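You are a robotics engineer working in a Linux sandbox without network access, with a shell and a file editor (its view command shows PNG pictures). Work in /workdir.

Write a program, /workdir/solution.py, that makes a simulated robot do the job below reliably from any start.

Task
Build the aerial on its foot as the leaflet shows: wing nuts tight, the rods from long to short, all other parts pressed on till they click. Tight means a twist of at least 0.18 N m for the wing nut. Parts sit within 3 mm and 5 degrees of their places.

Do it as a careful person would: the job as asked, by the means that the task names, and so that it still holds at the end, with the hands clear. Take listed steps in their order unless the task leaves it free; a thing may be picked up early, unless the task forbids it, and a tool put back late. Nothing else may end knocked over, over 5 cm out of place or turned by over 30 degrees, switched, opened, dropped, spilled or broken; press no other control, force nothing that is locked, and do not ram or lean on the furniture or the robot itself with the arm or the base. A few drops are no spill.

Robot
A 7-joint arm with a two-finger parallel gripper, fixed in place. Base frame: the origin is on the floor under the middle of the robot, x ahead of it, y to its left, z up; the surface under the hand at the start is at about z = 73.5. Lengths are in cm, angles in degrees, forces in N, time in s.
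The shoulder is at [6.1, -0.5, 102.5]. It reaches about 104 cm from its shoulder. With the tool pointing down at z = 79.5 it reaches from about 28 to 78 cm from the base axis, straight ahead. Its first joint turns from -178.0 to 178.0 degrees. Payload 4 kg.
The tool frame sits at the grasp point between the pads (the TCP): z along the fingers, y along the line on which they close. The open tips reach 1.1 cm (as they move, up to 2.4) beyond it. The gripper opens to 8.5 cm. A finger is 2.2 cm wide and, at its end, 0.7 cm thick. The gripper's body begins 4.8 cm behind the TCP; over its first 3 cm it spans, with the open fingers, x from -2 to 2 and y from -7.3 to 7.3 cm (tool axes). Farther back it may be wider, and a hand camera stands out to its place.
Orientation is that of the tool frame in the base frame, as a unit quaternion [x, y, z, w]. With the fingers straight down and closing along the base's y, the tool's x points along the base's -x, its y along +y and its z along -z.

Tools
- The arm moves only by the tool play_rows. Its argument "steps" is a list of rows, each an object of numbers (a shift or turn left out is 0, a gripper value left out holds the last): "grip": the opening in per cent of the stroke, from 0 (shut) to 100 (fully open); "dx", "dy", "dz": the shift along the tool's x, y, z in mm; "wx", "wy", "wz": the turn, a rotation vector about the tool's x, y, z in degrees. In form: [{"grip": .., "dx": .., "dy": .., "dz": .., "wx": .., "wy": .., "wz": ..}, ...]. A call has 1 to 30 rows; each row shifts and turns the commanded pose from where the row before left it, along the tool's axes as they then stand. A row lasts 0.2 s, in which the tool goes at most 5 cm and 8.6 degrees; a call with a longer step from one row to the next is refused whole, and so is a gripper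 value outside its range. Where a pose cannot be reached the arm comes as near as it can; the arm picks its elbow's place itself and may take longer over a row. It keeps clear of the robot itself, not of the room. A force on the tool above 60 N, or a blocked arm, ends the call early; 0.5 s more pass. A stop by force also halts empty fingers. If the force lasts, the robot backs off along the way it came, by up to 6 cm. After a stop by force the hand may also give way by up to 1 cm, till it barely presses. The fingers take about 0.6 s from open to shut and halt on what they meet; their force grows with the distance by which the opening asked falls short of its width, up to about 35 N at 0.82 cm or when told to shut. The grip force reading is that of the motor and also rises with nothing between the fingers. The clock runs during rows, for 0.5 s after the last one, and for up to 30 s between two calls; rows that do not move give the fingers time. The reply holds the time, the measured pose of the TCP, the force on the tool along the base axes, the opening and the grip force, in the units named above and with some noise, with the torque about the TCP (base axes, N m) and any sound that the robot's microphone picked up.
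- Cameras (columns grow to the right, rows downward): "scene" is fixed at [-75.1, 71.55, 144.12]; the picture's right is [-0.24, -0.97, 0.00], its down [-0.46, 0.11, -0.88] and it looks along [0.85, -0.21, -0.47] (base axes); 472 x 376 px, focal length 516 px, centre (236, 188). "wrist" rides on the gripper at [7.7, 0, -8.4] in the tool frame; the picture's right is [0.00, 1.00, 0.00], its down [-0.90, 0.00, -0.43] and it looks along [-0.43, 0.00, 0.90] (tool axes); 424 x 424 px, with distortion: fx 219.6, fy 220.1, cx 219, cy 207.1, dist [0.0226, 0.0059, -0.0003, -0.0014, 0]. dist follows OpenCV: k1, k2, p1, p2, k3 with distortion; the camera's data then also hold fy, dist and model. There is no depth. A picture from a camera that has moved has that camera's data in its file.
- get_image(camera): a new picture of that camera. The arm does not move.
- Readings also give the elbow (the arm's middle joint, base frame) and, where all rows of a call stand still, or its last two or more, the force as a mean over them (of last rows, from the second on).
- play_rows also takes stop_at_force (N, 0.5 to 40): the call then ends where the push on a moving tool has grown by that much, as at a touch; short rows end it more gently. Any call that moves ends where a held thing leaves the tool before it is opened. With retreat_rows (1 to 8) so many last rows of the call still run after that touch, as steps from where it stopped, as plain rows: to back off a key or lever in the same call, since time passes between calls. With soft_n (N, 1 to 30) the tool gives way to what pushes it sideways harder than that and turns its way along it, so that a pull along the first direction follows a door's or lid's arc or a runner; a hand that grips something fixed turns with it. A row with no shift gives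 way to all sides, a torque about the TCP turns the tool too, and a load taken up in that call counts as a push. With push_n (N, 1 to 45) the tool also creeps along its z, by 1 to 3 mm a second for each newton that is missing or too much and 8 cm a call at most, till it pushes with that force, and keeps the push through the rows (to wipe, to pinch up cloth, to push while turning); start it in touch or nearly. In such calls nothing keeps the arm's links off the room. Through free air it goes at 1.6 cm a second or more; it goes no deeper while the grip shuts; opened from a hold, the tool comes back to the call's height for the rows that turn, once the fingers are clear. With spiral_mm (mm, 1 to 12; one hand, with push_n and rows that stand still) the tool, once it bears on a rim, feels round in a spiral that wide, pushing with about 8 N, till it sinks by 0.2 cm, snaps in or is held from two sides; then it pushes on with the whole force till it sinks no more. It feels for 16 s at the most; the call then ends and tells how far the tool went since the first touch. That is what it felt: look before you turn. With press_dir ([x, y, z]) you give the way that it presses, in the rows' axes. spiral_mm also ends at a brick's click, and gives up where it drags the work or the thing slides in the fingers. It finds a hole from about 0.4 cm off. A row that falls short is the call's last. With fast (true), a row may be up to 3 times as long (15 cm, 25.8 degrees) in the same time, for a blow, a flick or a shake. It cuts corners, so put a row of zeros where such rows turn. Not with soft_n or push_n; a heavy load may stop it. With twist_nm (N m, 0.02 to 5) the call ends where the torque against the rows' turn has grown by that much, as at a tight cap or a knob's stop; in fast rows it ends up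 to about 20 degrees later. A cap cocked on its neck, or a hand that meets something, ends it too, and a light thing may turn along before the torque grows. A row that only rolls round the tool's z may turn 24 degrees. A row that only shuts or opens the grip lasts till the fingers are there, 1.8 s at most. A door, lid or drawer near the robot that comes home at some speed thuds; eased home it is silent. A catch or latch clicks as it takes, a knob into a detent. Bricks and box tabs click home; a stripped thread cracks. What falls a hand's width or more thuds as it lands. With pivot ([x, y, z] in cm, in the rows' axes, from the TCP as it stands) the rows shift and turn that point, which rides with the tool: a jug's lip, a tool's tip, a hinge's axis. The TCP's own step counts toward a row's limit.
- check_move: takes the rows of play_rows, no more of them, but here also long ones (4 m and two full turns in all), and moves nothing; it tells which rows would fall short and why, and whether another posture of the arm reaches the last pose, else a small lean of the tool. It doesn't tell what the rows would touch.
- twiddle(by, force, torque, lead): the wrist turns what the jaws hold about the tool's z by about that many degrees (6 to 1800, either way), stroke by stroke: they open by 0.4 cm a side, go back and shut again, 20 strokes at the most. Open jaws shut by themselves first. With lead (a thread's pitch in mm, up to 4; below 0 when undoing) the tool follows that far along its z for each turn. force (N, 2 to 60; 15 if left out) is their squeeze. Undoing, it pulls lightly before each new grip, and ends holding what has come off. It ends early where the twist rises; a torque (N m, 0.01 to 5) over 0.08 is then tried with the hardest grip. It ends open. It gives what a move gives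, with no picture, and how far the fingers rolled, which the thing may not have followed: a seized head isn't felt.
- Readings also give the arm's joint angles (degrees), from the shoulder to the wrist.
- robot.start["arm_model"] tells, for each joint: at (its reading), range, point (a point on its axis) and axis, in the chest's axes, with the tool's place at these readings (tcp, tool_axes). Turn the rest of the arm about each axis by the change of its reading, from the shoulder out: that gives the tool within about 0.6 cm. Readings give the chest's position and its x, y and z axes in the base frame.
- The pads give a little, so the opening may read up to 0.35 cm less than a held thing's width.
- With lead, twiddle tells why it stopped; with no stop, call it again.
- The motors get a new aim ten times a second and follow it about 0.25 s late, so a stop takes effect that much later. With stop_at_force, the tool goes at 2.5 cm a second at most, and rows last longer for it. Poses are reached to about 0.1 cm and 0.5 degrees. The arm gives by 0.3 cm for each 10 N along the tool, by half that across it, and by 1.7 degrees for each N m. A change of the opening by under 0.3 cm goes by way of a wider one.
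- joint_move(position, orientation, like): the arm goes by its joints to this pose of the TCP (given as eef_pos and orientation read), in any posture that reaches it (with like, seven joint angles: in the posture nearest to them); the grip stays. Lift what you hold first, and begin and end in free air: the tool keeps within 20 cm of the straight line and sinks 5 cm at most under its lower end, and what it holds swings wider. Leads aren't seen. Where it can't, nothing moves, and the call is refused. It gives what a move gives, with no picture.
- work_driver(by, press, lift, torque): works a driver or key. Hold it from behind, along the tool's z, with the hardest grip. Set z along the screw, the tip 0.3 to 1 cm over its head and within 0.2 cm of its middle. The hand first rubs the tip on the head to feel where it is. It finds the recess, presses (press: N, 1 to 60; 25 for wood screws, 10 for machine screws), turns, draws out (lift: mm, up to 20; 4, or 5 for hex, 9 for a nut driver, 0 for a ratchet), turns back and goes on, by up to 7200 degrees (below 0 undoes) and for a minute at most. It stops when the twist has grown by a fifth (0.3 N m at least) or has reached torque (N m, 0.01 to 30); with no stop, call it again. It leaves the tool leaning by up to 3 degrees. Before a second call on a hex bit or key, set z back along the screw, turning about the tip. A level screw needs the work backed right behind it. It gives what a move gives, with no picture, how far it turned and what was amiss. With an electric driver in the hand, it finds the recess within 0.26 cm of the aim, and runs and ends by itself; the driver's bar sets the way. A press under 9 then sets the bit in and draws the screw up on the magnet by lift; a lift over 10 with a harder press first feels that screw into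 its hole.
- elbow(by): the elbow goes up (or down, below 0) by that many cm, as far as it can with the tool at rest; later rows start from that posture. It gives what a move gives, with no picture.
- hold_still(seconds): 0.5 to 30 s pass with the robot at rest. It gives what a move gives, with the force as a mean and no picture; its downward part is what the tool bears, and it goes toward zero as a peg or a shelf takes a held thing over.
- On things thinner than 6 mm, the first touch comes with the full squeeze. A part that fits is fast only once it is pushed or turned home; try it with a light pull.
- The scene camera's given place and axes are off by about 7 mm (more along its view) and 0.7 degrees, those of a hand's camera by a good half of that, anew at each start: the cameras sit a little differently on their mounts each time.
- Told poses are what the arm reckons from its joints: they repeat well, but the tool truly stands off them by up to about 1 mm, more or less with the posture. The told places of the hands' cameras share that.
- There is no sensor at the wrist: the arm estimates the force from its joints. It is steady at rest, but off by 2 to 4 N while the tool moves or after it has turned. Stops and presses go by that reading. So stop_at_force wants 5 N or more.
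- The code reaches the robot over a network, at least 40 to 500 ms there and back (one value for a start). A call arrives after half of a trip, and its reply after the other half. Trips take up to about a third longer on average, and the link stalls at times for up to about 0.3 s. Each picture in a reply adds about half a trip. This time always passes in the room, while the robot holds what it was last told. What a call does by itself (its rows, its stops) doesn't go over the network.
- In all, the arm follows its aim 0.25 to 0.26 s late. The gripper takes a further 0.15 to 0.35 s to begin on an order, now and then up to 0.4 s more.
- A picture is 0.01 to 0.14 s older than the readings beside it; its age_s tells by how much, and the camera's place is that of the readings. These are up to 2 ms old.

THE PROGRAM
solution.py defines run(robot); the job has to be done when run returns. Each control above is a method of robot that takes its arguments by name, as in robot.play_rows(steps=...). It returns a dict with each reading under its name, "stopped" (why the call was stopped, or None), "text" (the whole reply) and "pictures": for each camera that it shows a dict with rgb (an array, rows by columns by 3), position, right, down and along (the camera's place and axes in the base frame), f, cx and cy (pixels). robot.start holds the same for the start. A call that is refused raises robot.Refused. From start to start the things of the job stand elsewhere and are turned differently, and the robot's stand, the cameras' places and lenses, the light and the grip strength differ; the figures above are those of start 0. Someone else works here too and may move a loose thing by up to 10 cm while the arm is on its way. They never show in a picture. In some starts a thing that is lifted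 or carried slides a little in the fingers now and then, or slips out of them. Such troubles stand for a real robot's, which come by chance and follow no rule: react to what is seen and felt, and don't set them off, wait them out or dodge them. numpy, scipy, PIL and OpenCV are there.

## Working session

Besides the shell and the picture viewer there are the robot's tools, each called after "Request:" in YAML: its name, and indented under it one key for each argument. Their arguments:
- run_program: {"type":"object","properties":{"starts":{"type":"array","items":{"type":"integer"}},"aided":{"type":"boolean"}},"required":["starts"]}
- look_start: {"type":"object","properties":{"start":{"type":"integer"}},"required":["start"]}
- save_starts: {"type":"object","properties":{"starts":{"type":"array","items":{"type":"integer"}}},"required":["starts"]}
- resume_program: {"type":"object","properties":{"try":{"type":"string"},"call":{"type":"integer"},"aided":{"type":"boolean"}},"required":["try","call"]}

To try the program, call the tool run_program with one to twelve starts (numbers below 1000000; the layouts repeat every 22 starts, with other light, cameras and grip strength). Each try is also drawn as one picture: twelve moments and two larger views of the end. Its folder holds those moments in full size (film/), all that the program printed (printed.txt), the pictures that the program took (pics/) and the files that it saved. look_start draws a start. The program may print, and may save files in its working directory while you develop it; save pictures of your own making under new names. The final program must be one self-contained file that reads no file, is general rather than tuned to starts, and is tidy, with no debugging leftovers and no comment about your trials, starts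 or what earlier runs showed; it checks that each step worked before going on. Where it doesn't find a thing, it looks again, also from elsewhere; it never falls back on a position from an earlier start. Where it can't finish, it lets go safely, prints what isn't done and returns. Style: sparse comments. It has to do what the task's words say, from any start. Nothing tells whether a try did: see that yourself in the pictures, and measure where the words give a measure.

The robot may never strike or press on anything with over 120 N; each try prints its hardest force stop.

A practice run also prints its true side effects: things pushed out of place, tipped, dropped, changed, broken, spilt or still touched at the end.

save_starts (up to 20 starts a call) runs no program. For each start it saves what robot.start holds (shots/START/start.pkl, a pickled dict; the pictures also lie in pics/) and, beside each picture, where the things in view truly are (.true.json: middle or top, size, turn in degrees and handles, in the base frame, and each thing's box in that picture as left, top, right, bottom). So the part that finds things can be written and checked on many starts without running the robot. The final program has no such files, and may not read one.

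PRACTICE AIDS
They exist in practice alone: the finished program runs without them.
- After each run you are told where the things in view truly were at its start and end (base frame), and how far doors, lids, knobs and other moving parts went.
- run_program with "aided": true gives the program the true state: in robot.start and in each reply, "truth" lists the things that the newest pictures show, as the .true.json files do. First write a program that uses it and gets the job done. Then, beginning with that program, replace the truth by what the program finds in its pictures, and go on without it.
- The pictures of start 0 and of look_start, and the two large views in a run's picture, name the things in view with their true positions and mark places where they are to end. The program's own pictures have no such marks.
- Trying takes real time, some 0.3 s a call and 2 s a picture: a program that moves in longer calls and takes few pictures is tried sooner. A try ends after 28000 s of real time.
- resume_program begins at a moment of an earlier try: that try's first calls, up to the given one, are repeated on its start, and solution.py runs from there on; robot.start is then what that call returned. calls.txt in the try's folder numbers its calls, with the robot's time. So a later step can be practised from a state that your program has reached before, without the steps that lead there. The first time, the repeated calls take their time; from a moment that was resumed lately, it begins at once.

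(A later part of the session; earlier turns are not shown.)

```bash
cd /workdir && grep -E "take|laid|confirm|SPOILED|UPRIGHT|FAIL" runs/028_start*/log.txt | cut -c1-220 | head -120; wc -l src/*
```

```text
runs/028_start12/log.txt:  85 #16 confirm <boom 0.89 (43.6,12.5) t0 e0.03,-0.05,0.03 y-0> <boom 0.86 (43.6,12.6) t0 e0.00,-0.04,0.02 y-0>
runs/028_start12/log.txt:  89 #17 confirm <boom 0.86 (43.6,12.6) t0 e0.00,-0.04,0.02 y-0> <boom 0.89 (43.6,12.6) t0 e-0.00,-0.04,0.02 y-0>
runs/028_start12/log.txt:  89 #17 take <boom 0.89 (43.6,12.6) t0 e-0.00,-0.04,0.02 y-0> move 1.50 3.90 0.02 [20 30 .50 114 -.20 36 -64]
runs/028_start12/log.txt: 114 #18 laid <boom 1.00 (50.3,3.7) t90 e6.71,-8.87,0.03 y0>
runs/028_start12/log.txt: 114 #18 SPOILED
runs/028_start12/log.txt: 122 #20 confirm <boom 1.00 (50.3,3.7) t90 e-0.79,-0.67,0.03 y0> <boom 0.29 (50.7,4.8) t0 e-0.44,0.38,0.03 y-0>
runs/028_start12/log.txt: 136 #23 confirm <boom 0.49 (51.1,4.4) t0 e-0.03,-0.04,0.03 y-0> <boom 0.83 (51.1,4.4) t0 e-0.02,-0.03,0.03 y-0>
runs/028_start12/log.txt: 140 #24 confirm <boom 0.83 (51.1,4.4) t0 e-0.02,-0.03,0.03 y-0> <boom 0.87 (51.1,4.4) t0 e-0.01,-0.04,0.03 y-0>
runs/028_start12/log.txt: 140 #24 UPRIGHT <boom 0.87 (51.1,4.4) t0 e-0.01,-0.04,0.03 y-0>
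runs/028_start12/log.txt: 158 #26 confirm <reflec 0.74 (23.9,52.7) t0 e-0.03,0.09,-0.02 y-0> <reflec 0.61 (23.8,52.7) t0 e-0.09,0.09,-0.01 y-0>
runs/028_start12/log.txt: 162 #27 confirm <reflec 0.61 (23.8,52.7) t0 e-0.09,0.09,-0.01 y-0> <reflec 0.60 (23.8,52.7) t0 e-0.06,0.06,-0.01 y-1>
runs/028_start12/log.txt: 162 #27 take <reflec 0.60 (23.8,52.7) t0 e-0.06,0.06,-0.01 y-1> move 0.70 1.80 45.00 [40 55 -5.30 85 -50 57 40]
runs/028_start12/log.txt: 197 #28 laid <reflec 1.00 (26.2,32.1) t90 e-5.10,8.98,-14.36 y79 T90>
runs/028_start12/log.txt: 204 #30 confirm <reflec 1.00 (26.2,32.1) t90 e0.20,-0.12,-0.06 y0 T90> <reflec 0.71 (26.1,32.2) t0 e0.13,-0.03,0.18 y2 T90>
runs/028_start12/log.txt: 222 #31 confirm <reflec 0.71 (26.1,32.2) t0 e0.13,-0.03,0.18 y2 T90> <reflec 0.64 (26.0,32.2) t90 e0.02,-0.02,-0.04 y-75 T90>
runs/028_start12/log.txt: 246 #32 confirm <reflec 0.64 (26.0,32.2) t90 e0.02,-0.02,-0.04 y-75 T90> <reflec 0.65 (26.0,32.2) t90 e-0.03,0.01,-0.05 y28 T90>
runs/028_start12/log.txt: 246 #32 take <reflec 0.65 (26.0,32.2) t90 e-0.03,0.01,-0.05 y28 T90> move 2.20 4.60 50.00 [87 60 2.00 77 26 87 -155]
runs/028_start12/log.txt: 277 #33 laid <reflec 1.00 (23.8,31.1) t180 e-2.23,-1.05,0.15 y0 T90>
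runs/028_start12/log.txt: 277 #33 SPOILED
runs/028_start12/log.txt: 288 #35 confirm <reflec 1.00 (23.8,31.1) t180 e-0.03,0.05,-0.05 y0 T180> <reflec 0.68 (23.8,31.0) t180 e-0.01,-0.13,-0.04 y0 T180>
runs/028_start12/log.txt: 292 #36 confirm <reflec 0.68 (23.8,31.0) t180 e-0.01,-0.13,-0.04 y0 T180> <reflec 0.64 (23.8,31.0) t180 e-0.01,-0.12,-0.03 y-0 T180>
runs/028_start12/log.txt: 298 #38 confirm <reflec 0.64 (23.8,31.0) t180 e-0.01,-0.12,-0.03 y-0 T180> <reflec 0.69 (23.8,31.0) t180 e-0.02,-0.14,-0.04 y0 T180>
runs/028_start12/log.txt: 301 #39 confirm <reflec 0.69 (23.8,31.0) t180 e-0.02,-0.14,-0.04 y0 T180> <reflec 0.65 (23.8,31.0) t180 e-0.01,-0.13,-0.04 y-0 T180>
runs/028_start12/log.txt: 301 #39 take <reflec 0.65 (23.8,31.0) t180 e-0.01,-0.13,-0.04 y-0 T180> move 2.20 4.60 40.00 [84 50 -.50 89 23 76 23]
runs/028_start12/log.txt: 336 #40 laid <reflec 1.00 (30.6,36.0) t90 e4.61,3.80,-0.06 y0 T90>
runs/028_start12/log.txt: 348 #42 confirm <reflec 1.00 (30.6,36.0) t90 e0.21,-0.30,-0.06 y0 T90> <reflec 0.71 (30.4,36.3) t90 e0.02,0.03,-0.04 y78 T90>
runs/028_start12/log.txt: 352 #43 confirm <reflec 0.71 (30.4,36.3) t90 e0.02,0.03,-0.04 y78 T90> <reflec 0.70 (30.4,36.3) t90 e0.03,0.01,-0.04 y68 T90>
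runs/028_start12/log.txt: 358 #45 confirm <reflec 0.70 (30.4,36.3) t90 e0.03,0.01,-0.04 y68 T90> <reflec 0.75 (30.4,36.3) t90 e0.01,-0.00,-0.05 y85 T90>
runs/028_start12/log.txt: 361 #46 confirm <reflec 0.75 (30.4,36.3) t90 e0.01,-0.00,-0.05 y85 T90> <reflec 0.73 (30.4,36.3) t90 e0.01,-0.02,-0.05 y75 T90>
runs/028_start12/log.txt: 361 #46 take <reflec 0.73 (30.4,36.3) t90 e0.01,-0.02,-0.05 y75 T90> move 0.70 2.30 18.00 [67 44 1.20 87 16 60 -45]
runs/028_start12/log.txt: 387 #47 laid <reflec 1.00 (23.6,31.4) t0 e-0.21,0.35,-0.02 y0 T180>
runs/028_start12/log.txt: 394 #48 confirm <reflec 1.00 (23.6,31.4) t0 e-0.21,0.45,-0.02 y-1> <reflec 0.77 (23.8,31.1) t0 e-0.01,0.06,-0.02 y0>
runs/028_start12/log.txt: 397 #49 confirm <reflec 0.77 (23.8,31.1) t0 e-0.01,0.06,-0.02 y0> <reflec 0.75 (23.8,31.0) t0 e-0.02,0.04,-0.02 y0>
runs/028_start12/log.txt: 397 #49 UPRIGHT <reflec 0.75 (23.8,31.0) t0 e-0.02,0.04,-0.02 y0>
runs/028_start12/log.txt: 407 #51 confirm <dipole 0.59 (30.8,44.7) t0 e0.01,-0.11,0.03 y-1> <dipole 0.71 (30.8,44.8) t0 e0.02,-0.00,0.03 y-1>
runs/028_start12/log.txt: 411 #52 confirm <dipole 0.71 (30.8,44.8) t0 e0.02,-0.00,0.03 y-1> <dipole 0.71 (30.8,44.8) t0 e0.02,-0.02,0.04 y-1>
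runs/028_start12/log.txt: 411 #52 take <dipole 0.71 (30.8,44.8) t0 e0.02,-0.02,0.04 y-1> move 0.60 1.70 36.00 [30 48 -5.40 92 -42 52 34]
runs/028_start12/log.txt: 443 #53 laid <dipole 1.00 (36.1,45.2) t90 e5.27,0.38,0.58 y6>
runs/028_start12/log.txt: 452 #55 confirm <dipole 1.00 (36.1,45.2) t90 e-0.03,-0.02,-0.02 y-0 T90> <dipole 0.57 (36.1,45.1) t90 e-0.00,-0.05,-0.02 y36 T90>
runs/028_start12/log.txt: 462 #56 confirm <dipole 0.57 (36.1,45.1) t90 e-0.00,-0.05,-0.02 y36 T90> <dipole 0.59 (36.1,45.1) t90 e-0.04,-0.07,-0.02 y26 T90>
runs/028_start12/log.txt: 462 #56 take <dipole 0.59 (36.1,45.1) t90 e-0.04,-0.07,-0.02 y26 T90> move 0.60 3.00 45.00 [82 70 14 44 25 91 -34]
runs/028_start12/log.txt: 493 #62 confirm <dipole 0.72 (41.4,47.9) t0 e0.00,0.04,0.03 y-0> <dipole 0.76 (41.4,47.9) t0 e0.02,0.00,0.03 y-0>
runs/028_start12/log.txt: 499 #63 confirm <dipole 0.76 (41.4,47.9) t0 e0.02,0.00,0.03 y-0> <dipole 0.73 (41.4,47.9) t0 e0.03,-0.01,0.03 y-0>
runs/028_start12/log.txt: 499 #63 take <dipole 0.73 (41.4,47.9) t0 e0.03,-0.01,0.03 y-0> move 0.60 1.70 36.00 [78 55 2.20 74 41 59 -24]
runs/028_start12/log.txt: 521 #64 laid <dipole 1.00 (34.5,47.2) t90 e-1.58,1.99,-0.02 y15 T90>
runs/028_start12/log.txt: 521 #64 SPOILED
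runs/028_start12/log.txt: 531 #66 confirm <dipole 1.00 (34.5,47.2) t90 e-0.08,0.09,-0.02 y0 T90> <dipole 0.56 (34.6,47.1) t90 e-0.04,0.05,-0.02 y26 T90>
runs/028_start12/log.txt: 535 #67 confirm <dipole 0.56 (34.6,47.1) t90 e-0.04,0.05,-0.02 y26 T90> <dipole 0.59 (34.5,47.1) t90 e-0.05,0.03,-0.02 y6 T90>
runs/028_start12/log.txt: 542 #69 confirm <dipole 0.59 (34.5,47.1) t90 e-0.05,0.03,-0.02 y6 T90> <dipole 0.56 (34.5,47.1) t90 e-0.06,0.04,-0.01 y19 T90>
runs/028_start12/log.txt: 545 #70 confirm <dipole 0.56 (34.5,47.1) t90 e-0.06,0.04,-0.01 y19 T90> <dipole 0.58 (34.5,47.1) t90 e-0.07,0.03,-0.01 y3 T90>
runs/028_start12/log.txt: 545 #70 take <dipole 0.58 (34.5,47.1) t90 e-0.07,0.03,-0.01 y3 T90> move 0.60 3.00 45.01 [33 65 -3.30 55 -38 84 37]
runs/028_start12/log.txt: 572 #71 laid <dipole 1.00 (35.2,46.1) t0 e0.58,-1.04,-0.57 y-15 T90>
runs/028_start12/log.txt: 575 #72 confirm <dipole 1.00 (35.2,46.1) t0 e-0.02,-0.04,0.03 y0> <dipole 0.68 (35.2,46.1) t0 e-0.00,-0.04,0.03 y-1>
runs/028_start12/log.txt: 580 #73 confirm <dipole 0.68 (35.2,46.1) t0 e-0.00,-0.04,0.03 y-1> <dipole 0.70 (35.2,46.0) t0 e-0.03,-0.06,0.04 y-0>
runs/028_start12/log.txt: 580 #73 UPRIGHT <dipole 0.70 (35.2,46.0) t0 e-0.03,-0.06,0.04 y-0>
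runs/028_start12/log.txt: 591 #75 confirm <cover 0.89 (49.6,44.0) t0 e0.06,-0.01,0.04 y0> <cover 0.82 (49.5,43.9) t0 e0.04,-0.06,0.03 y0>
runs/028_start12/log.txt: 594 #76 confirm <cover 0.82 (49.5,43.9) t0 e0.04,-0.06,0.03 y0> <cover 0.86 (49.5,43.9) t0 e0.04,-0.08,0.03 y0>
runs/028_start12/log.txt: 594 #76 take <cover 0.86 (49.5,43.9) t0 e0.04,-0.08,0.03 y0> move 4.60 7.00 30.00 [64 51 2.20 80 37 51 74]
runs/028_start12/log.txt: 615 #77 laid <cover 1.00 (21.1,38.1) t90 e-12.57,3.38,-14.52 y-84 T90>
runs/028_start12/log.txt: 626 #79 confirm <cover 1.00 (21.1,38.1) t90 e0.03,-0.02,-0.02 y0 T90> <cover 0.86 (21.2,38.0) t90 e0.10,-0.08,-0.01 y60 T90>
runs/028_start12/log.txt: 629 #80 confirm <cover 0.86 (21.2,38.0) t90 e0.10,-0.08,-0.01 y60 T90> <cover 0.87 (21.2,38.0) t90 e0.11,-0.08,-0.00 y1 T90>
runs/028_start12/log.txt: 629 #80 take <cover 0.87 (21.2,38.0) t90 e0.11,-0.08,-0.00 y1 T90> move 4.60 7.00 50.00 [106 52 .50 102 46 66 25]
runs/028_start12/log.txt: 652 #81 laid <cover 1.00 (20.4,38.3) t180 e-0.70,0.18,-1.17 y0 T90>
runs/028_start12/log.txt: 652 #81 SPOILED
runs/028_start12/log.txt: 663 #83 confirm <cover 1.00 (20.4,38.3) t180 e-0.10,-0.02,-0.07 y-0 T180> <cover 0.82 (20.4,38.2) t180 e-0.07,-0.15,-0.06 y0 T180>
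runs/028_start12/log.txt: 667 #84 confirm <cover 0.82 (20.4,38.2) t180 e-0.07,-0.15,-0.06 y0 T180> <cover 0.80 (20.4,38.1) t180 e-0.06,-0.17,-0.06 y-0 T180>
runs/028_start12/log.txt: 672 #86 confirm <cover 0.80 (20.4,38.1) t180 e-0.06,-0.17,-0.06 y-0 T180> <cover 0.82 (20.4,38.1) t180 e-0.09,-0.16,-0.06 y0 T180>
runs/028_start12/log.txt: 676 #87 confirm <cover 0.82 (20.4,38.1) t180 e-0.09,-0.16,-0.06 y0 T180> <cover 0.80 (20.4,38.1) t180 e-0.07,-0.19,-0.06 y-0 T180>
runs/028_start12/log.txt: 676 #87 take <cover 0.80 (20.4,38.1) t180 e-0.07,-0.19,-0.06 y-0 T180> move 3.60 6.00 30.00 [70 55 -1.00 71 2.60 84 2.90]
runs/028_start12/log.txt: 701 #92 confirm <cover 0.86 (24.4,44.4) t0 e0.03,-0.07,0.04 y0 T180> <cover 0.77 (24.4,44.4) t180 e-0.00,-0.10,-0.07 y0 T180>
runs/028_start12/log.txt: 708 #93 confirm <cover 0.77 (24.4,44.4) t180 e-0.00,-0.10,-0.07 y0 T180> <cover 0.62 (24.4,44.4) t180 e-0.01,-0.07,-0.05 y0 T180>
runs/028_start12/log.txt: 714 #95 confirm <cover 0.62 (24.4,44.4) t180 e-0.01,-0.07,-0.05 y0 T180> <cover 0.82 (24.3,44.5) t180 e-0.07,-0.01,-0.06 y-0 T180>
runs/028_start12/log.txt: 718 #96 confirm <cover 0.82 (24.3,44.5) t180 e-0.07,-0.01,-0.06 y-0 T180> <cover 0.76 (24.3,44.5) t180 e-0.10,-0.03,-0.06 y-0 T180>
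runs/028_start12/log.txt: 718 #96 take <cover 0.76 (24.3,44.5) t180 e-0.10,-0.03,-0.06 y-0 T180> move 4.60 7.00 30.00 [47 50 -2.00 82 -26 67 -44]
runs/028_start12/log.txt: 740 #97 laid <cover 1.00 (21.1,37.9) t90 e0.55,-0.40,1.08 y-15 T180>
runs/028_start12/log.txt: 749 #99 confirm <cover 1.00 (21.1,37.9) t90 e0.15,-0.10,-0.02 y0 T90> <cover 0.87 (20.9,38.0) t90 e0.04,-0.03,-0.02 y39 T90>
runs/028_start12/log.txt: 753 #100 confirm <cover 0.87 (20.9,38.0) t90 e0.04,-0.03,-0.02 y39 T90> <cover 0.85 (20.9,38.0) t90 e0.01,-0.03,-0.01 y-29 T90>
runs/028_start12/log.txt: 759 #102 confirm <cover 0.85 (20.9,38.0) t90 e0.01,-0.03,-0.01 y-29 T90> <cover 0.87 (20.9,38.0) t90 e0.04,-0.02,-0.02 y51 T90>
runs/028_start12/log.txt: 762 #103 confirm <cover 0.87 (20.9,38.0) t90 e0.04,-0.02,-0.02 y51 T90> <cover 0.87 (20.9,38.0) t90 e0.03,-0.04,-0.03 y82 T90>
runs/028_start12/log.txt: 762 #103 take <cover 0.87 (20.9,38.0) t90 e0.03,-0.04,-0.03 y82 T90> move 4.60 7.00 50.00 [28 52 -4.40 103 -44 63 -27]
runs/028_start12/log.txt: 789 #104 laid <cover 1.00 (20.4,38.3) t0 e-0.50,0.28,-1.07 y0 T90>
runs/028_start12/log.txt: 796 #105 confirm <cover 1.00 (20.4,38.3) t0 e0.10,-0.12,0.03 y1> <cover 0.84 (20.3,38.3) t0 e0.01,-0.11,0.03 y1>
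runs/028_start12/log.txt: 799 #106 confirm <cover 0.84 (20.3,38.3) t0 e0.01,-0.11,0.03 y1> <cover 0.88 (20.3,38.3) t0 e-0.01,-0.11,0.03 y0>
runs/028_start12/log.txt: 799 #106 UPRIGHT <cover 0.88 (20.3,38.3) t0 e-0.01,-0.11,0.03 y0>
runs/028_start15/log.txt:  90 #17 confirm <boom 0.81 (43.5,19.7) t0 e0.04,0.01,0.03 y0> <boom 0.79 (43.5,19.7) t0 e0.05,0.01,0.03 y0>
runs/028_start15/log.txt:  94 #18 confirm <boom 0.79 (43.5,19.7) t0 e0.05,0.01,0.03 y0> <boom 0.82 (43.6,19.7) t0 e0.05,0.02,0.03 y0>
runs/028_start15/log.txt:  94 #18 take <boom 0.82 (43.6,19.7) t0 e0.05,0.02,0.03 y0> move 1.50 3.90 0.01 [29 32 1.00 109 -.80 39 -73]
runs/028_start15/log.txt: 118 #19 laid <boom 1.00 (33.8,30.3) t90 e-9.74,10.57,0.03 y-45>
runs/028_start15/log.txt: 118 #19 SPOILED
runs/028_start15/log.txt: 128 #21 confirm <boom 1.00 (33.8,30.3) t90 e-1.14,-0.13,0.03 y0> <boom 0.16 (33.4,30.3) t0 e-1.49,-0.11,0.03 y-0>
runs/028_start15/log.txt: 140 #24 confirm <boom 0.55 (34.8,30.5) t8 e-0.06,0.08,0.05 y-0> <boom 0.76 (34.9,30.4) t0 e0.04,0.04,0.03 y-0>
runs/028_start15/log.txt: 144 #25 confirm <boom 0.76 (34.9,30.4) t0 e0.04,0.04,0.03 y-0> <boom 0.80 (34.9,30.4) t0 e0.04,0.03,0.03 y-0>
runs/028_start15/log.txt: 144 #25 UPRIGHT <boom 0.80 (34.9,30.4) t0 e0.04,0.03,0.03 y-0>
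runs/028_start15/log.txt: 158 #27 confirm <reflec 0.70 (27.8,64.1) t0 e0.51,0.79,-0.02 y-0> <reflec 0.60 (27.2,63.4) t0 e-0.14,0.13,-0.01 y-0>
runs/028_start15/log.txt: 162 #28 confirm <reflec 0.60 (27.2,63.4) t0 e-0.14,0.13,-0.01 y-0> <reflec 0.54 (27.5,63.4) t1 e0.15,0.10,0.26 y-2>
runs/028_start15/log.txt: 162 #28 take <reflec 0.54 (27.5,63.4) t1 e0.15,0.10,0.26 y-2> move 0.70 2.30 44.75 [48 71 -1.80 44 -44 77 22]
runs/028_start15/log.txt: 207 #29 laid <reflec 1.00 (21.2,40.7) t90 e7.12,-7.39,-14.56 y-88 T90>
runs/028_start15/log.txt: 221 #31 confirm <reflec 1.00 (21.2,40.7) t90 e-0.18,0.41,-0.06 y-1 T90> <reflec 0.70 (21.4,40.5) t90 e-0.03,0.16,-0.06 y47 T90>
runs/028_start15/log.txt: 225 #32 confirm <reflec 0.70 (21.4,40.5) t90 e-0.03,0.16,-0.06 y47 T90> <reflec 0.66 (21.4,40.4) t90 e-0.01,0.13,-0.06 y25 T90>
runs/028_start15/log.txt: 225 #32 take <reflec 0.66 (21.4,40.4) t90 e-0.01,0.13,-0.06 y25 T90> move 2.20 4.60 50.00 [23 50 -7.00 112 -55 54 156]
runs/028_start15/log.txt: 257 #33 laid <reflec 1.00 (23.9,41.8) t180 e2.47,1.51,0.15 y74 T90>
runs/028_start15/log.txt: 257 #33 SPOILED
runs/028_start15/log.txt: 266 #35 confirm <reflec 1.00 (23.9,41.8) t180 e-0.03,0.01,-0.05 y0 T180> <reflec 0.63 (24.0,41.9) t180 e0.08,0.07,-0.05 y-0 T180>
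runs/028_start15/log.txt: 270 #36 confirm <reflec 0.63 (24.0,41.9) t180 e0.08,0.07,-0.05 y-0 T180> <reflec 0.60 (24.0,41.9) t180 e0.11,0.10,-0.04 y0 T180>
runs/028_start15/log.txt: 276 #38 confirm <reflec 0.60 (24.0,41.9) t180 e0.11,0.10,-0.04 y0 T180> <reflec 0.60 (23.9,41.9) t180 e0.04,0.06,-0.05 y-0 T180>
runs/028_start15/log.txt: 279 #39 confirm <reflec 0.60 (23.9,41.9) t180 e0.04,0.06,-0.05 y-0 T180> <reflec 0.57 (24.0,41.9) t180 e0.13,0.11,-0.04 y0 T180>
runs/028_start15/log.txt: 279 #39 take <reflec 0.57 (24.0,41.9) t180 e0.13,0.11,-0.04 y0 T180> move 2.20 4.60 40.00 [72 41 -35 134 99 59 20]
runs/028_start15/log.txt: 301 #42 confirm <reflec 0.51 (23.8,41.8) t180 e0.04,-0.00,-0.05 y0 T180> <reflec 0.62 (24.0,41.9) t180 e0.17,0.08,-0.05 y1 T180>
runs/028_start15/log.txt: 304 #43 confirm <reflec 0.62 (24.0,41.9) t180 e0.17,0.08,-0.05 y1 T180> <reflec 0.57 (24.0,41.9) t180 e0.20,0.11,-0.04 y0 T180>
runs/028_start15/log.txt: 310 #45 confirm <reflec 0.57 (24.0,41.9) t180 e0.20,0.11,-0.04 y0 T180> <reflec 0.62 (24.0,41.9) t180 e0.15,0.08,-0.05 y0 T180>
runs/028_start15/log.txt: 313 #46 confirm <reflec 0.62 (24.0,41.9) t180 e0.15,0.08,-0.05 y0 T180> <reflec 0.57 (24.0,41.9) t180 e0.16,0.08,-0.04 y0 T180>
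runs/028_start15/log.txt: 313 #46 take <reflec 0.57 (24.0,41.9) t180 e0.16,0.08,-0.04 y0 T180> move 2.20 4.60 40.00 [71 41 -35 134 100 59 21]
runs/028_start15/log.txt: 363 #47 laid <reflec 1.00 (28.4,44.4) t90 e4.63,2.59,-0.26 y-60 T180>
runs/028_start15/log.txt: 375 #49 confirm <reflec 1.00 (28.4,44.4) t90 e0.03,-0.01,-0.06 y-2 T90> <reflec 0.68 (28.3,44.4) t90 e-0.06,0.03,-0.05 y-83 T90>
runs/028_start15/log.txt: 378 #50 confirm <reflec 0.68 (28.3,44.4) t90 e-0.06,0.03,-0.05 y-83 T90> <reflec 0.67 (28.3,44.4) t90 e-0.08,0.03,-0.05 y-80 T90>
runs/028_start15/log.txt: 384 #52 confirm <reflec 0.67 (28.3,44.4) t90 e-0.08,0.03,-0.05 y-80 T90> <reflec 0.70 (28.3,44.5) t90 e-0.06,0.06,-0.05 y-78 T90>
runs/028_start15/log.txt: 388 #53 confirm <reflec 0.70 (28.3,44.5) t90 e-0.06,0.06,-0.05 y-78 T90> <reflec 0.69 (28.3,44.4) t90 e-0.05,0.04,-0.05 y85 T90>
runs/028_start15/log.txt: 388 #53 take <reflec 0.69 (28.3,44.4) t90 e-0.05,0.04,-0.05 y85 T90> move 0.70 2.30 18.00 [76 47 .90 82 20 58 -27]
runs/028_start15/log.txt: 413 #54 laid <reflec 1.00 (20.0,41.9) t0 e-3.80,0.12,-0.02 y-75 T180>
runs/028_start15/log.txt: 419 #55 confirm <reflec 1.00 (20.0,41.9) t0 e-0.40,0.32,-0.02 y-3> <reflec 0.72 (20.4,41.6) t0 e-0.00,0.02,-0.02 y-1>
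   279 src/a_geo.py
   306 src/b_see.py
   220 src/c_arm.py
   445 src/d_parts.py
   265 src/e_plan.py
   537 src/f_job.py
    62 src/z_dev.py
  2114 total
```

```bash
cd /workdir && cat src/f_job.py
```

```text
# ---------------------------------------------------------------- job

NEAREST_VIEW = 38
OVER_BOARD = [(s * u, s * .45, 1) for s in SIDES for u in (-.9, -.3, .3, .9)]
ROUND_PLACE = (-11, -4, 0), (0, -12, 0), (11, -4, 0), (0, 5, 0)
IN_HAND = np.array([.3, .1, .01, .05, .05, 1])
SLIPPED = np.array([1, .1, .5, .05, 15, 1])
SEATED = np.array([.3, .3, .02, .03, .03, 2])
BEHIND_FINGERS = box((-20, -5, -3), (-1, 5, 3))
MISSES = (0, 0), (0, 0), (.07, 0), (-.07, 0), (0, .06), (0, -.06), (.15, 0), (-.15, 0)
PARENTS = {saddle: None, boom: saddle, plate: None, nut: None, balun: dipole, cover: dipole}
THREAD, PITCH, SLOT, PAST_WINGS = .6, .1, 1.5, 3.6
# Grip forces that mean a tight nut when reached so many times; each newton is 0.022 to 0.03 N m.
TIGHT = (15, 1), (12, 3), (9.5, 10)


def handiness(T):
    """Rates a tool pose on the foot: the camera belongs on the far side, or else wound back from there."""
    return T[:3, 0] @ (-1, 1, 0)


class Job:
    def __init__(self, robot):
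        self.arm, self.bench = Arm(robot), Bench()
        self.plan = Planner(self.arm, self.bench)
        self.grasp, self.lost, self.tight, self.unheard = None, None, [], 0

    def build(self):
        self.persist(self.get_bearings)
        self.persist(self.survey)
        for _ in range(3 * len(LEAFLET)):
            self.persist(self.next_step)
            if not self.bench.todo and not self.popped:
                return self.persist(self.withdraw)
        raise Trouble('parts keep coming off')

    def next_step(self):
        if self.popped:
            return self.press_back()
        nuts = [p for p in self.bench.mounted if p.kind is nut]
        slack = [p for p in nuts if p not in self.tight]
        if len(nuts) == 2 and slack:
            return self.tighten(slack[-1])
        kind, place = self.bench.todo[0]
        if kind is boom:
            self.make_room()
        for _ in range(6):
            self.take(self.find(kind), True)
            if self.grasp.for_mounting:
                return self.mount(place)
            self.lay_down()
        raise Trouble(f'the {kind.name} does not come to lie upright')

    def persist(self, step, *arguments):
        for tries_left in range(7, -1, -1):
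            try:
                self.recover()
                return step(*arguments)
            except Trouble as why:
                print(f'Trouble: {why}.')
                log('TROUBLE', why) #DEV
                if not tries_left:
                    raise

    def give_up(self):
        try:
            self.recover()
        except Trouble as why:
            print(f'The hand could not be freed: {why}.')

    def report(self):
        print(f"Not mounted: {', '.join(kind.name for kind, _ in self.bench.todo) or 'nothing'}.")
        print(f'Wing nuts tight: {len(self.tight)} of 2. Clicks missing: {self.popped + self.unheard}.')

    # ---- moving

    @property
    def load(self):
        return joined([hand_boxes(self.arm.width), *[p.boxes for p in self.bench.carried]])

    def rise(self):
        here = self.arm.aim
        above = self.plan.above(here, self.load)
        if above[2, 3] > here[2, 3] + 1:
            self.arm.go(backed(here, min(STAND_OFF, above[2, 3] - here[2, 3])), above)

    def travel(self, T):
        self.rise()
        for V, joints in self.plan.route(T, self.load):
            self.arm.jump(V, joints)

    def view(self, eye, yaw=180, pitch=-15):
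        """A shot from this camera position, with yaw counted from the direction away from the robot."""
        T = pointing_down(eye, bearing(eye - self.arm.shoulder) + yaw, pitch) @ pose(-self.arm.eye[:3, 3])
        self.travel(self.arm.pulled_in(T))
        return self.arm.shot()

    def tour(self, eyes):
        for eye in eyes:
            try:
                yield self.view(eye)
            except Trouble as why:
                print(f'One view is left out: {why}.')

    # ---- looking round

    def find_foot(self):
        arm, bench = self.arm, self.bench
        heading = bearing((arm.pose if bench.foot is None else bench.foot)[:3, 3] - arm.shoulder)
        under_shoulder = np.r_[arm.shoulder[:2], bench.level]
        eyes = [apply(pose(under_shoulder, (heading + aside) * Z), (50, 0, 44)) for aside in (0, -35, 35, -70, 70)]
        if not any(bench.spot_foot(shot) for shot in self.tour(eyes)):
            raise Trouble("the aerial's foot is not in sight")

    def get_bearings(self):
        """Finds the foot, calibrates the camera on it, feels for its height and maps the board."""
        arm, bench, camera = self.arm, self.bench, self.arm.camera
        arm.grip(FULL_OPEN)
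        self.find_foot()
        heading, shots = bearing(bench.foot[:3, 3] - arm.shoulder), []
        overview = self.view(apply(bench.foot, (0, -2, 51)), bearing(-bench.foot[:3, 1]) - heading)
        camera.white = np.median(sample(overview.rgb, overview.project(apply(bench.foot, 9 * circle(40)))[None])[0], 0)
        for yaw, aside in ((215, 7), (280, -6), (145, -7), (80, 6)):
            eye = apply(pose(bench.foot[:3, 3], (heading + yaw) * Z), (-7, aside, 26))
            shots.append(self.view(eye, yaw, 0))
        bench.foot = calibrated_foot(camera, bench.foot, shots)

        touch = pointing_down(apply(bench.foot, (5.2, 0, DISC_HEIGHT + tip(0))), bearing(-bench.foot[:3, 0]))
        self.travel(self.plan.above(touch, hand_boxes(0)))
        arm.grip(0)
        arm.go(raised(touch, 8))
        if not bench.track_foot(arm.shot()):
            raise Trouble('the foot has been moved')
        arm.feel(-7.2 * Z, .4)
        if not .4 < arm.feel(-1.8 * Z) < 1.6:
            raise Trouble('the foot is not felt where it is seen')
        log('touch', arm.pose[2, 3] - touch[2, 3], arm.reading['contact_force'], camera.seat) #DEV
        bench.level += arm.pose[2, 3] - touch[2, 3]
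        bench.foot[2, 3] = bench.level
        self.rise()
        bench.foot = calibrated_foot(camera, bench.foot, shots)
        bench.map_board(overview)
        log('bearings', Part(None, bench.foot), camera.seat, camera.white, 2 * norm(bench.board[:3, :2], axis=0)) #DEV

    def views(self, spots, nearest_first=False):
        """Shots from over these spots, or as near to them as the arm allows, a little different each time."""
        arm, bench = self.arm, self.bench
        spots = spots + np.sin(2 * bench.surveys) * bench.foot[:3, :3] @ (4, 2, 0)
        bench.surveys += 1
        arm.grip(FULL_OPEN)
        out = (spots - arm.shoulder) * (1, 1, 0)
        eyes = spots + np.maximum(NEAREST_VIEW - norm(out, axis=1), 0)[:, None] * unit(out)
        eyes[:, 2] = bench.level + 30
        return self.tour(sorted(eyes, key=lambda eye: nearest_first * norm(eye - arm.pose[:3, 3])))

    def survey(self):
        self.bench.search(list(self.views(apply(self.bench.board, OVER_BOARD))), least=DOUBTFUL)
        log('survey', *self.bench.loose) #DEV

    def look_round(self, lost):
        """Searches from four sides for a part, in any pose, near where it was lost."""
        shots = list(self.views(apply(moved_to(self.bench.foot, lost.middle), ROUND_PLACE)))
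        self.bench.search_for(family_of(lost.kind), shots, (), DOUBTFUL, thorough=True)

    def look_everywhere(self, kind):
        bench, shots = self.bench, []
        bench.loose = [p for p in bench.loose if bench.wanted([p.kind]) >= 0]
        for shot in self.views(apply(bench.board, OVER_BOARD), True):
            bench.search([shot], shots)
            shots.append(shot)
            if bench.on_record(kind):
                return
        bench.search_for(family_of(kind), shots, (), DOUBTFUL, thorough=True)

    def find(self, kind):
        """The loose part of a kind to take next. One that has fallen goes first: it may be in the way."""
        bench = self.bench
        if not bench.on_record(kind):
            self.look_everywhere(kind)
        if not bench.on_record(kind) and self.lost and self.lost.kind is kind:
            self.look_round(self.lost)
        if not bench.on_record(kind):
            raise Trouble(f'no {kind.name} is in sight')
        return min(bench.on_record(kind), key=lambda p: (p.flat, norm(p.middle - self.arm.shoulder)))

    def glance(self, near):
        """A shot that also brings the record of the parts round a point up to date."""
        shot = self.arm.shot(self.bench.carried)
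        self.bench.review(shot, near)
        self.bench.search([shot])
        return shot

    # ---- taking and laying down

    def choose_grasp(self, part, for_mounting):
        return for_mounting and self.plan.direct(part, part) or self.plan.for_moving(part)

    def approach(self, part, for_mounting):
        """Brings the open fingers just short of a part, measuring it on the way; returns the grasp."""
        arm, bench, plan = self.arm, self.bench, self.plan
        kind, grasp = part.kind, self.choose_grasp(part, for_mounting)
        over = pointing_down(part.middle, bearing(arm.shoulder - part.middle), -20)
        shots = []
        for V in plan.lookouts(part.pose @ grasp.hold if grasp else over)[:1 if grasp and grasp.for_mounting else 2]:
            self.travel(V)
            shots.insert(0, self.glance(part.middle))
        for _ in range(5):
            before = part.pose
            if not bench.confirm(part, shots[:3]) or part.kind is not kind:
                bench.search(shots)
                raise Trouble(f'the {kind.name} is not where it was seen')
            if not grasp or np.greater(apart(before, part.pose), (.4, 4)).any():
                grasp = self.choose_grasp(part, for_mounting)
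            if not grasp:
                return None
            T = part.pose @ grasp.hold
            near, above = backed(T, STAND_OFF), plan.above(T, grasp.hand(0))
            if np.less(apart(arm.pose, near), (1, 7)).all():
                return grasp
            self.rise()
            if np.greater(apart(arm.pose, above), (12, 25)).any():
                self.travel(above)
            arm.grip(grasp.opening)
            arm.go(above, near)
            shots.insert(0, arm.shot())
        raise Trouble(f'the {kind.name} looks different each time')

    def take(self, part, for_mounting):
        """Lifts a part, or else the neighbour that hems it in."""
        arm, bench = self.arm, self.bench
        grasp = self.approach(part, for_mounting)
        if not grasp:
            hemmed, part = part, self.plan.obstacle(part)
            grasp = part and self.approach(part, False)
            if not grasp:
                bench.doubt(hemmed)
                raise Trouble(f'the fingers cannot get at the {hemmed.kind.name}')
        T = part.pose @ grasp.hold
        log('take', part, 'mount' if grasp.for_mounting else 'move', grasp.width, grasp.opening, angle(T[:3, 2], -Z), arm.joints) #DEV
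        if abs(arm.width - grasp.opening) > .2:
            arm.grip(grasp.opening)
        arm.go(backed(T, 2.6))
        if arm.feel(2.6 * T[:3, 2], .4) > .2:
            bench.doubt(part)
            raise Trouble(f'the fingers met something beside the {part.kind.name}')
        off = (inv(arm.pose) @ T)[:3, 3] * (1, 0, 1)
        if not grasp.holds(arm.grip(0)):
            log('width', arm.width) #DEV
            arm.grip(grasp.opening)
            bench.doubt(part)
            raise Trouble(f'the fingers missed the {part.kind.name}')
        bench.loose.remove(part)
        bench.carried, self.grasp = [Part(part.kind, pose(off) @ inv(grasp.hold))], grasp
        way, grasp.way_out = [T @ step for step in grasp.way_out], STRAIGHT_OUT
        arm.go(*way, self.plan.above(way[-1], self.load))

    def lay_down(self):
        arm, bench, grasp = self.arm, self.bench, self.grasp
        kind = bench.carried[0].kind
        for _ in range(3):
            part = Part(kind, self.plan.free_place(kind, grasp))
            T = part.pose @ grasp.hold
            self.travel(self.plan.above(T, self.load))
            room = gap(part.boxes, bench.clutter(), 2.)
            self.glance(part.middle)
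            if gap(part.boxes, bench.clutter(), 2.) >= room:
                break
        arm.go(raised(T, LIFT))
        steep = abs(T[2, 1])  # with one finger under the part, go lower and open less
        arm.feel(-(LIFT + .35 * steep) * Z, .3)
        self.let_go(.9 - .55 * steep)
        part = self.plan.landed(part)
        part.put_aside = True
        bench.loose.append(part)
        self.rise()
        log('laid', part) #DEV

    def let_go(self, by=.9):
        self.arm.grip(self.arm.width + by)
        self.bench.carried = []

    def recover(self):
        """Gets back to an empty hand at a safe height, and looks where a lost part has landed."""
        arm, bench = self.arm, self.bench
        if bench.carried and arm.grip(0) < .2:
            self.lost = Part(bench.carried.pop().kind, arm.pose)
            self.rise()
            self.look_round(self.lost)
        self.rise()
        if bench.carried:
            self.lay_down()

    def make_room(self):
        for _ in LEAFLET:
            part = next(filter(self.plan.overhung, self.bench.loose), None)
            if not part:
                return
            self.take(part, False)
            self.lay_down()

    # ---- mounting

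    def measure_held(self, shots):
        part, views = self.bench.carried[0], [s.in_tool_frame() for s in shots]
        kind, shape = part.kind, part.kind.shape
        if kind in RODS:
            part.pose = centred(any_rod.shape, part.pose, views[:1], IN_HAND).pose
            part.kind = rod_by_length(self.bench.rods_left, part.pose, views, SLIPPED, [[BEHIND_FINGERS]])
            if part.kind is not kind:
                raise Trouble(f'the rod in the hand is not the {kind.name}')
        slipped = Fit(shape, part.pose, views[:1], SLIPPED, reaches=(12, 8, 5, 3, 2, 2))
        fit, newest = Fit(shape, part.pose, views, IN_HAND), Fit(shape, part.pose, views[:1], IN_HAND)
        fit = newest if newest.score > fit.score + .07 else fit
        log('held', fit.score, slipped.score, delta(fit.pose @ self.grasp.hold), delta(slipped.pose @ self.grasp.hold)) #DEV
        fit = slipped if slipped.score > fit.score + .15 else fit
        moved = fit.pose @ self.grasp.hold
        if fit.score < .3 or angle(moved[:3, 2], Z) > 4 or not -.15 < moved[2, 3] < .6:
            raise Trouble(f'the {kind.name} has slid in the fingers')
        part.pose = fit.pose

    def measure_seat(self, kind, seat, shots):
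        """Where a part is to end, going by the thing that it is put onto, or the cover over that."""
        bench = self.bench
        marks = [p for p in bench.mounted if p.kind is PARENTS.get(kind, boom) or p.kind is kind is cover]
        parent = marks[-1] if marks else None
        shape, base = (parent.kind.shape, parent.pose) if parent else (FOOT, np.eye(4))
        blockers = [bench.foot @ p.boxes for p in bench.mounted if p is not parent]
        fit = Fit(shape, slid(shape, bench.foot @ base, shots[-1], .4, blockers)[1], shots, SEATED, blockers)
        log('seat', fit.overall, delta(inv(bench.foot @ seat) @ fit.pose @ inv(base) @ seat)) #DEV
        if fit.overall < .33:
            raise Trouble(f'the seat of the {kind.name} is not seen')
        return fit.pose @ inv(base) @ seat

    def hover(self, T):
        """Goes above a tool pose given in the foot's frame, following the foot if it has been moved."""
        bench = self.bench
        for _ in range(3):
            self.travel(self.plan.above(bench.foot @ T, self.load))
            shot = self.arm.shot(bench.carried)
            if bench.track_foot(shot):
                return shot
            self.find_foot()
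        raise Trouble('the foot does not stay put')

    def mount(self, place):
        arm, bench = self.arm, self.bench
        part = bench.carried[0]
        kind = part.kind
        seats = [pose(place, yaw * Z) for yaw in {boom: (0,), nut: (90, 270)}.get(kind, (0, 180))]
        seat = max(seats, key=lambda S: handiness(S @ self.grasp.hold))
        shots = [self.hover(seat @ self.grasp.hold)]
        gap_above = kind.stroke + .5
        T = bench.foot @ seat @ inv(part.pose)
        arm.go(raised(T, gap_above + 1.5))
        arm.feel(-1.5 * Z, .3)
        for miss in MISSES:
            shots = [arm.shot(bench.carried), shots[-1]]
            self.measure_held(shots)
            T = self.measure_seat(kind, seat, shots) @ inv(part.pose)
            arm.go(raised(T, gap_above - .1) @ pose((*miss, 0)))
            if self.push_home(kind, T[2, 3]):
                break
            arm.go(raised(arm.aim, T[2, 3] + gap_above - arm.aim[2, 3]), step=.5)
        else:
            raise Trouble(f'the {kind.name} does not go on')
        if kind is nut:
            bench.carried = []
            self.run_down(np.r_[(T @ part.pose)[:2, 3], T[2, 3]])
        else:
            self.let_go()
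            self.rise()
            if not bench.sits(Part(kind, seat), [arm.shot()]):
                raise Trouble(f'the {kind.name} is not in its place')
        bench.mounted.append(Part(kind, seat))
        log('MOUNTED', Part(kind, bench.foot @ seat)) #DEV

    def push_home(self, kind, height):
        """Lowers the held part till the tool is at this height; tells whether it went home."""
        arm = self.arm
        height += THREAD * (kind is nut)
        if arm.pose[2, 3] > height + 2 and (arm.feel(-.9 * Z) > .1 or arm.sink(height + .3, .3) > .1):
            log('rim', arm.pose[2, 3] - height, arm.reading['contact_force']) #DEV
            return False
        if kind is cover:
            blocked = arm.sink(height + .45) > .15
            log('half', arm.pose[2, 3] - height, arm.reading['contact_force']) #DEV
            if self.popped:
                raise Trouble('a part has come loose under the cover')
            if blocked:
                return False
        snaps = arm.snaps
        arm.sink(height - .3)
        log('down', arm.pose[2, 3] - height, arm.reading['contact_force'], arm.snaps - snaps) #DEV
        if not kind.clicks:
            return abs(arm.pose[2, 3] - height) < .22
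        for force in (6, 8.5):
            if arm.snaps == snaps and arm.pose[2, 3] < height + .35:
                arm.call('play_rows', steps=[{}] * 8, push_n=force)
                log('push', arm.pose[2, 3] - height, arm.reading['contact_force'], arm.snaps - snaps) #DEV
        return arm.snaps > snaps

    # ---- mounted parts

    def reach_for(self, part, opening, clearance=2.5):
        """Brings the fingers over a mounted part; returns the grasp and the tool's pose for it."""
        grasp = max(mounting_grasps(part.kind), key=lambda g: handiness(part.pose @ g.hold))
        shot = self.hover(part.pose @ grasp.hold)
        T = self.measure_seat(part.kind, part.pose, [shot]) @ grasp.hold
        self.arm.grip(opening)
        self.arm.go(raised(T, clearance))
        return grasp, T

    def withdraw(self):
        """Takes the hand well clear of the aerial and returns shots of it from two sides."""
        self.arm.grip(FULL_OPEN)
        return [self.view(apply(self.bench.foot, (u, 2, 34))) for u in (9, -9)]

    @property
    def popped(self):
        """How many parts have come loose again, going by the sounds."""
        held = self.arm.snaps - self.arm.pops + self.unheard
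        return max(sum(p.kind.clicks for p in self.bench.mounted) - held, 0)

    def press_back(self):
        """Strikes off what has fallen, then presses on one part after another till the loose one clicks."""
        bench, last = self.bench, self.bench.mounted[-1]
        shots = self.withdraw()
        if not bench.track_foot(shots[0]):
            self.find_foot()
        bench.mounted = [p for p in bench.mounted if not p.kind.clicks or bench.sits(p, shots)]
        lid = next((p for p in bench.mounted if p.kind is cover), None)
        for part in sorted(bench.mounted, key=lambda p: norm(p.middle - last.middle)):
            if self.popped and part.kind.clicks and not (lid and part.kind is balun):
                self.press(part)
        if self.popped and lid:
            self.take_off(lid)
        else:
            self.unheard += self.popped

    def press(self, part):
        arm, kind = self.arm, part.kind
        width = kind.grips[0][2]
        top = kind.shape.corners[:, 2].max() + tip(width - 1.2) - kind.tips - tip(width)
        T = self.reach_for(part, width - 1.2, top + 1.5)[1]
        arm.sink(T[2, 3] + top - .3)
        log('pressed', kind.name, arm.pose[2, 3] - T[2, 3] - top, arm.reading['contact_force'], self.popped) #DEV
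        self.rise()

    def take_off(self, part):
        arm, bench = self.arm, self.bench
        grasp, T = self.reach_for(part, part.kind.grips[0][2] + 1.6)
        if arm.sink(T[2, 3], .3) > .3 or not grasp.holds(arm.grip(0)):
            self.let_go()
            raise Trouble(f'the fingers missed the {part.kind.name}')
        bench.mounted.remove(part)
        bench.carried, self.grasp = [Part(part.kind, inv(grasp.hold))], grasp
        arm.go(raised(T, LIFT), step=.1)
        self.lay_down()

    # ---- wing nuts

    def wind_back(self, place, opening):
        """Opens and takes the wrist back by a half turn if it is near its stop."""
        if self.arm.wound < -45:
            self.arm.grip(PAST_WINGS)
            self.arm.roll(-180, place)
            self.arm.grip(opening)

    def run_down(self, stud):
        """Starts a nut by its wing tips, then spins it nearly home with its wings loose between the pads."""
        arm, turned = self.arm, self.arm.wound
        free = 360 * THREAD / PITCH - 80

        def place():
            return stud + (THREAD - PITCH * turned / 360) * Z

        arm.grip(2.5)
        arm.roll(turned, place())
        arm.grip(PAST_WINGS)
        arm.roll(-90 if arm.wound < 30 else 90, place())
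        arm.grip(SLOT)
        while turned < free - 30:
            self.wind_back(place(), SLOT)
            by = min(arm.wound + 90, free - turned)
            turned += by
            if arm.roll(by, place(), twist_nm=.7) or arm.squeeze > 5:
                log('snug', turned, arm.width, arm.reading['stopped']) #DEV
                break
        arm.grip(PAST_WINGS)

    def seize_hub(self, stud):
        """Turns the fingers till they close on a nut's hub, beside its wings."""
        for _ in range(7):
            if 1 < self.arm.grip(0) < 1.7:
                return True
            self.arm.grip(PAST_WINGS)
            self.arm.roll(30, stud)
            self.wind_back(stud, PAST_WINGS)
        return False

    def tighten(self, part):
        """Turns a nut a little at a time. Its wings pry at the pads, so the grip force shows the torque."""
        arm, bench = self.arm, self.bench
        grasp, T = self.reach_for(part, PAST_WINGS)
        stud, forces = T[:3, 3], np.zeros(1)
        if arm.sink(stud[2], .3) > .3:
            raise Trouble('the fingers met something beside the wing nut')
        if self.seize_hub(stud):
            arm.grip(SLOT)
            for _ in range(130):
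                self.wind_back(stud, SLOT)
                arm.roll(np.interp(forces[-1], (2, 3, 8), (20, 10, 8)), stud, step=7)
                forces = np.r_[forces, arm.squeeze * (SLOT < arm.width < 2.6)]
                if any((forces > least).sum() >= times for least, times in TIGHT):
                    log('TIGHT', len(forces), forces[-14:], arm.width) #DEV
                    self.tight.append(part)
                    arm.grip(PAST_WINGS)
                    return
        log('slack', forces[-14:], arm.width) #DEV
        bench.mounted.remove(part)
        if 1 < arm.grip(0) < 1.7:
            self.grasp = Grasp(grasp.hold @ turn(90 * Z), nut.grips[1][2])
            bench.carried = [Part(nut, inv(self.grasp.hold))]
        else:
            arm.grip(PAST_WINGS)
        raise Trouble('the wing nut has not taken its thread')


def run(robot):
    job = Job(robot)
    try:
        job.build()
    except Trouble:
        job.give_up()
    job.report()
```

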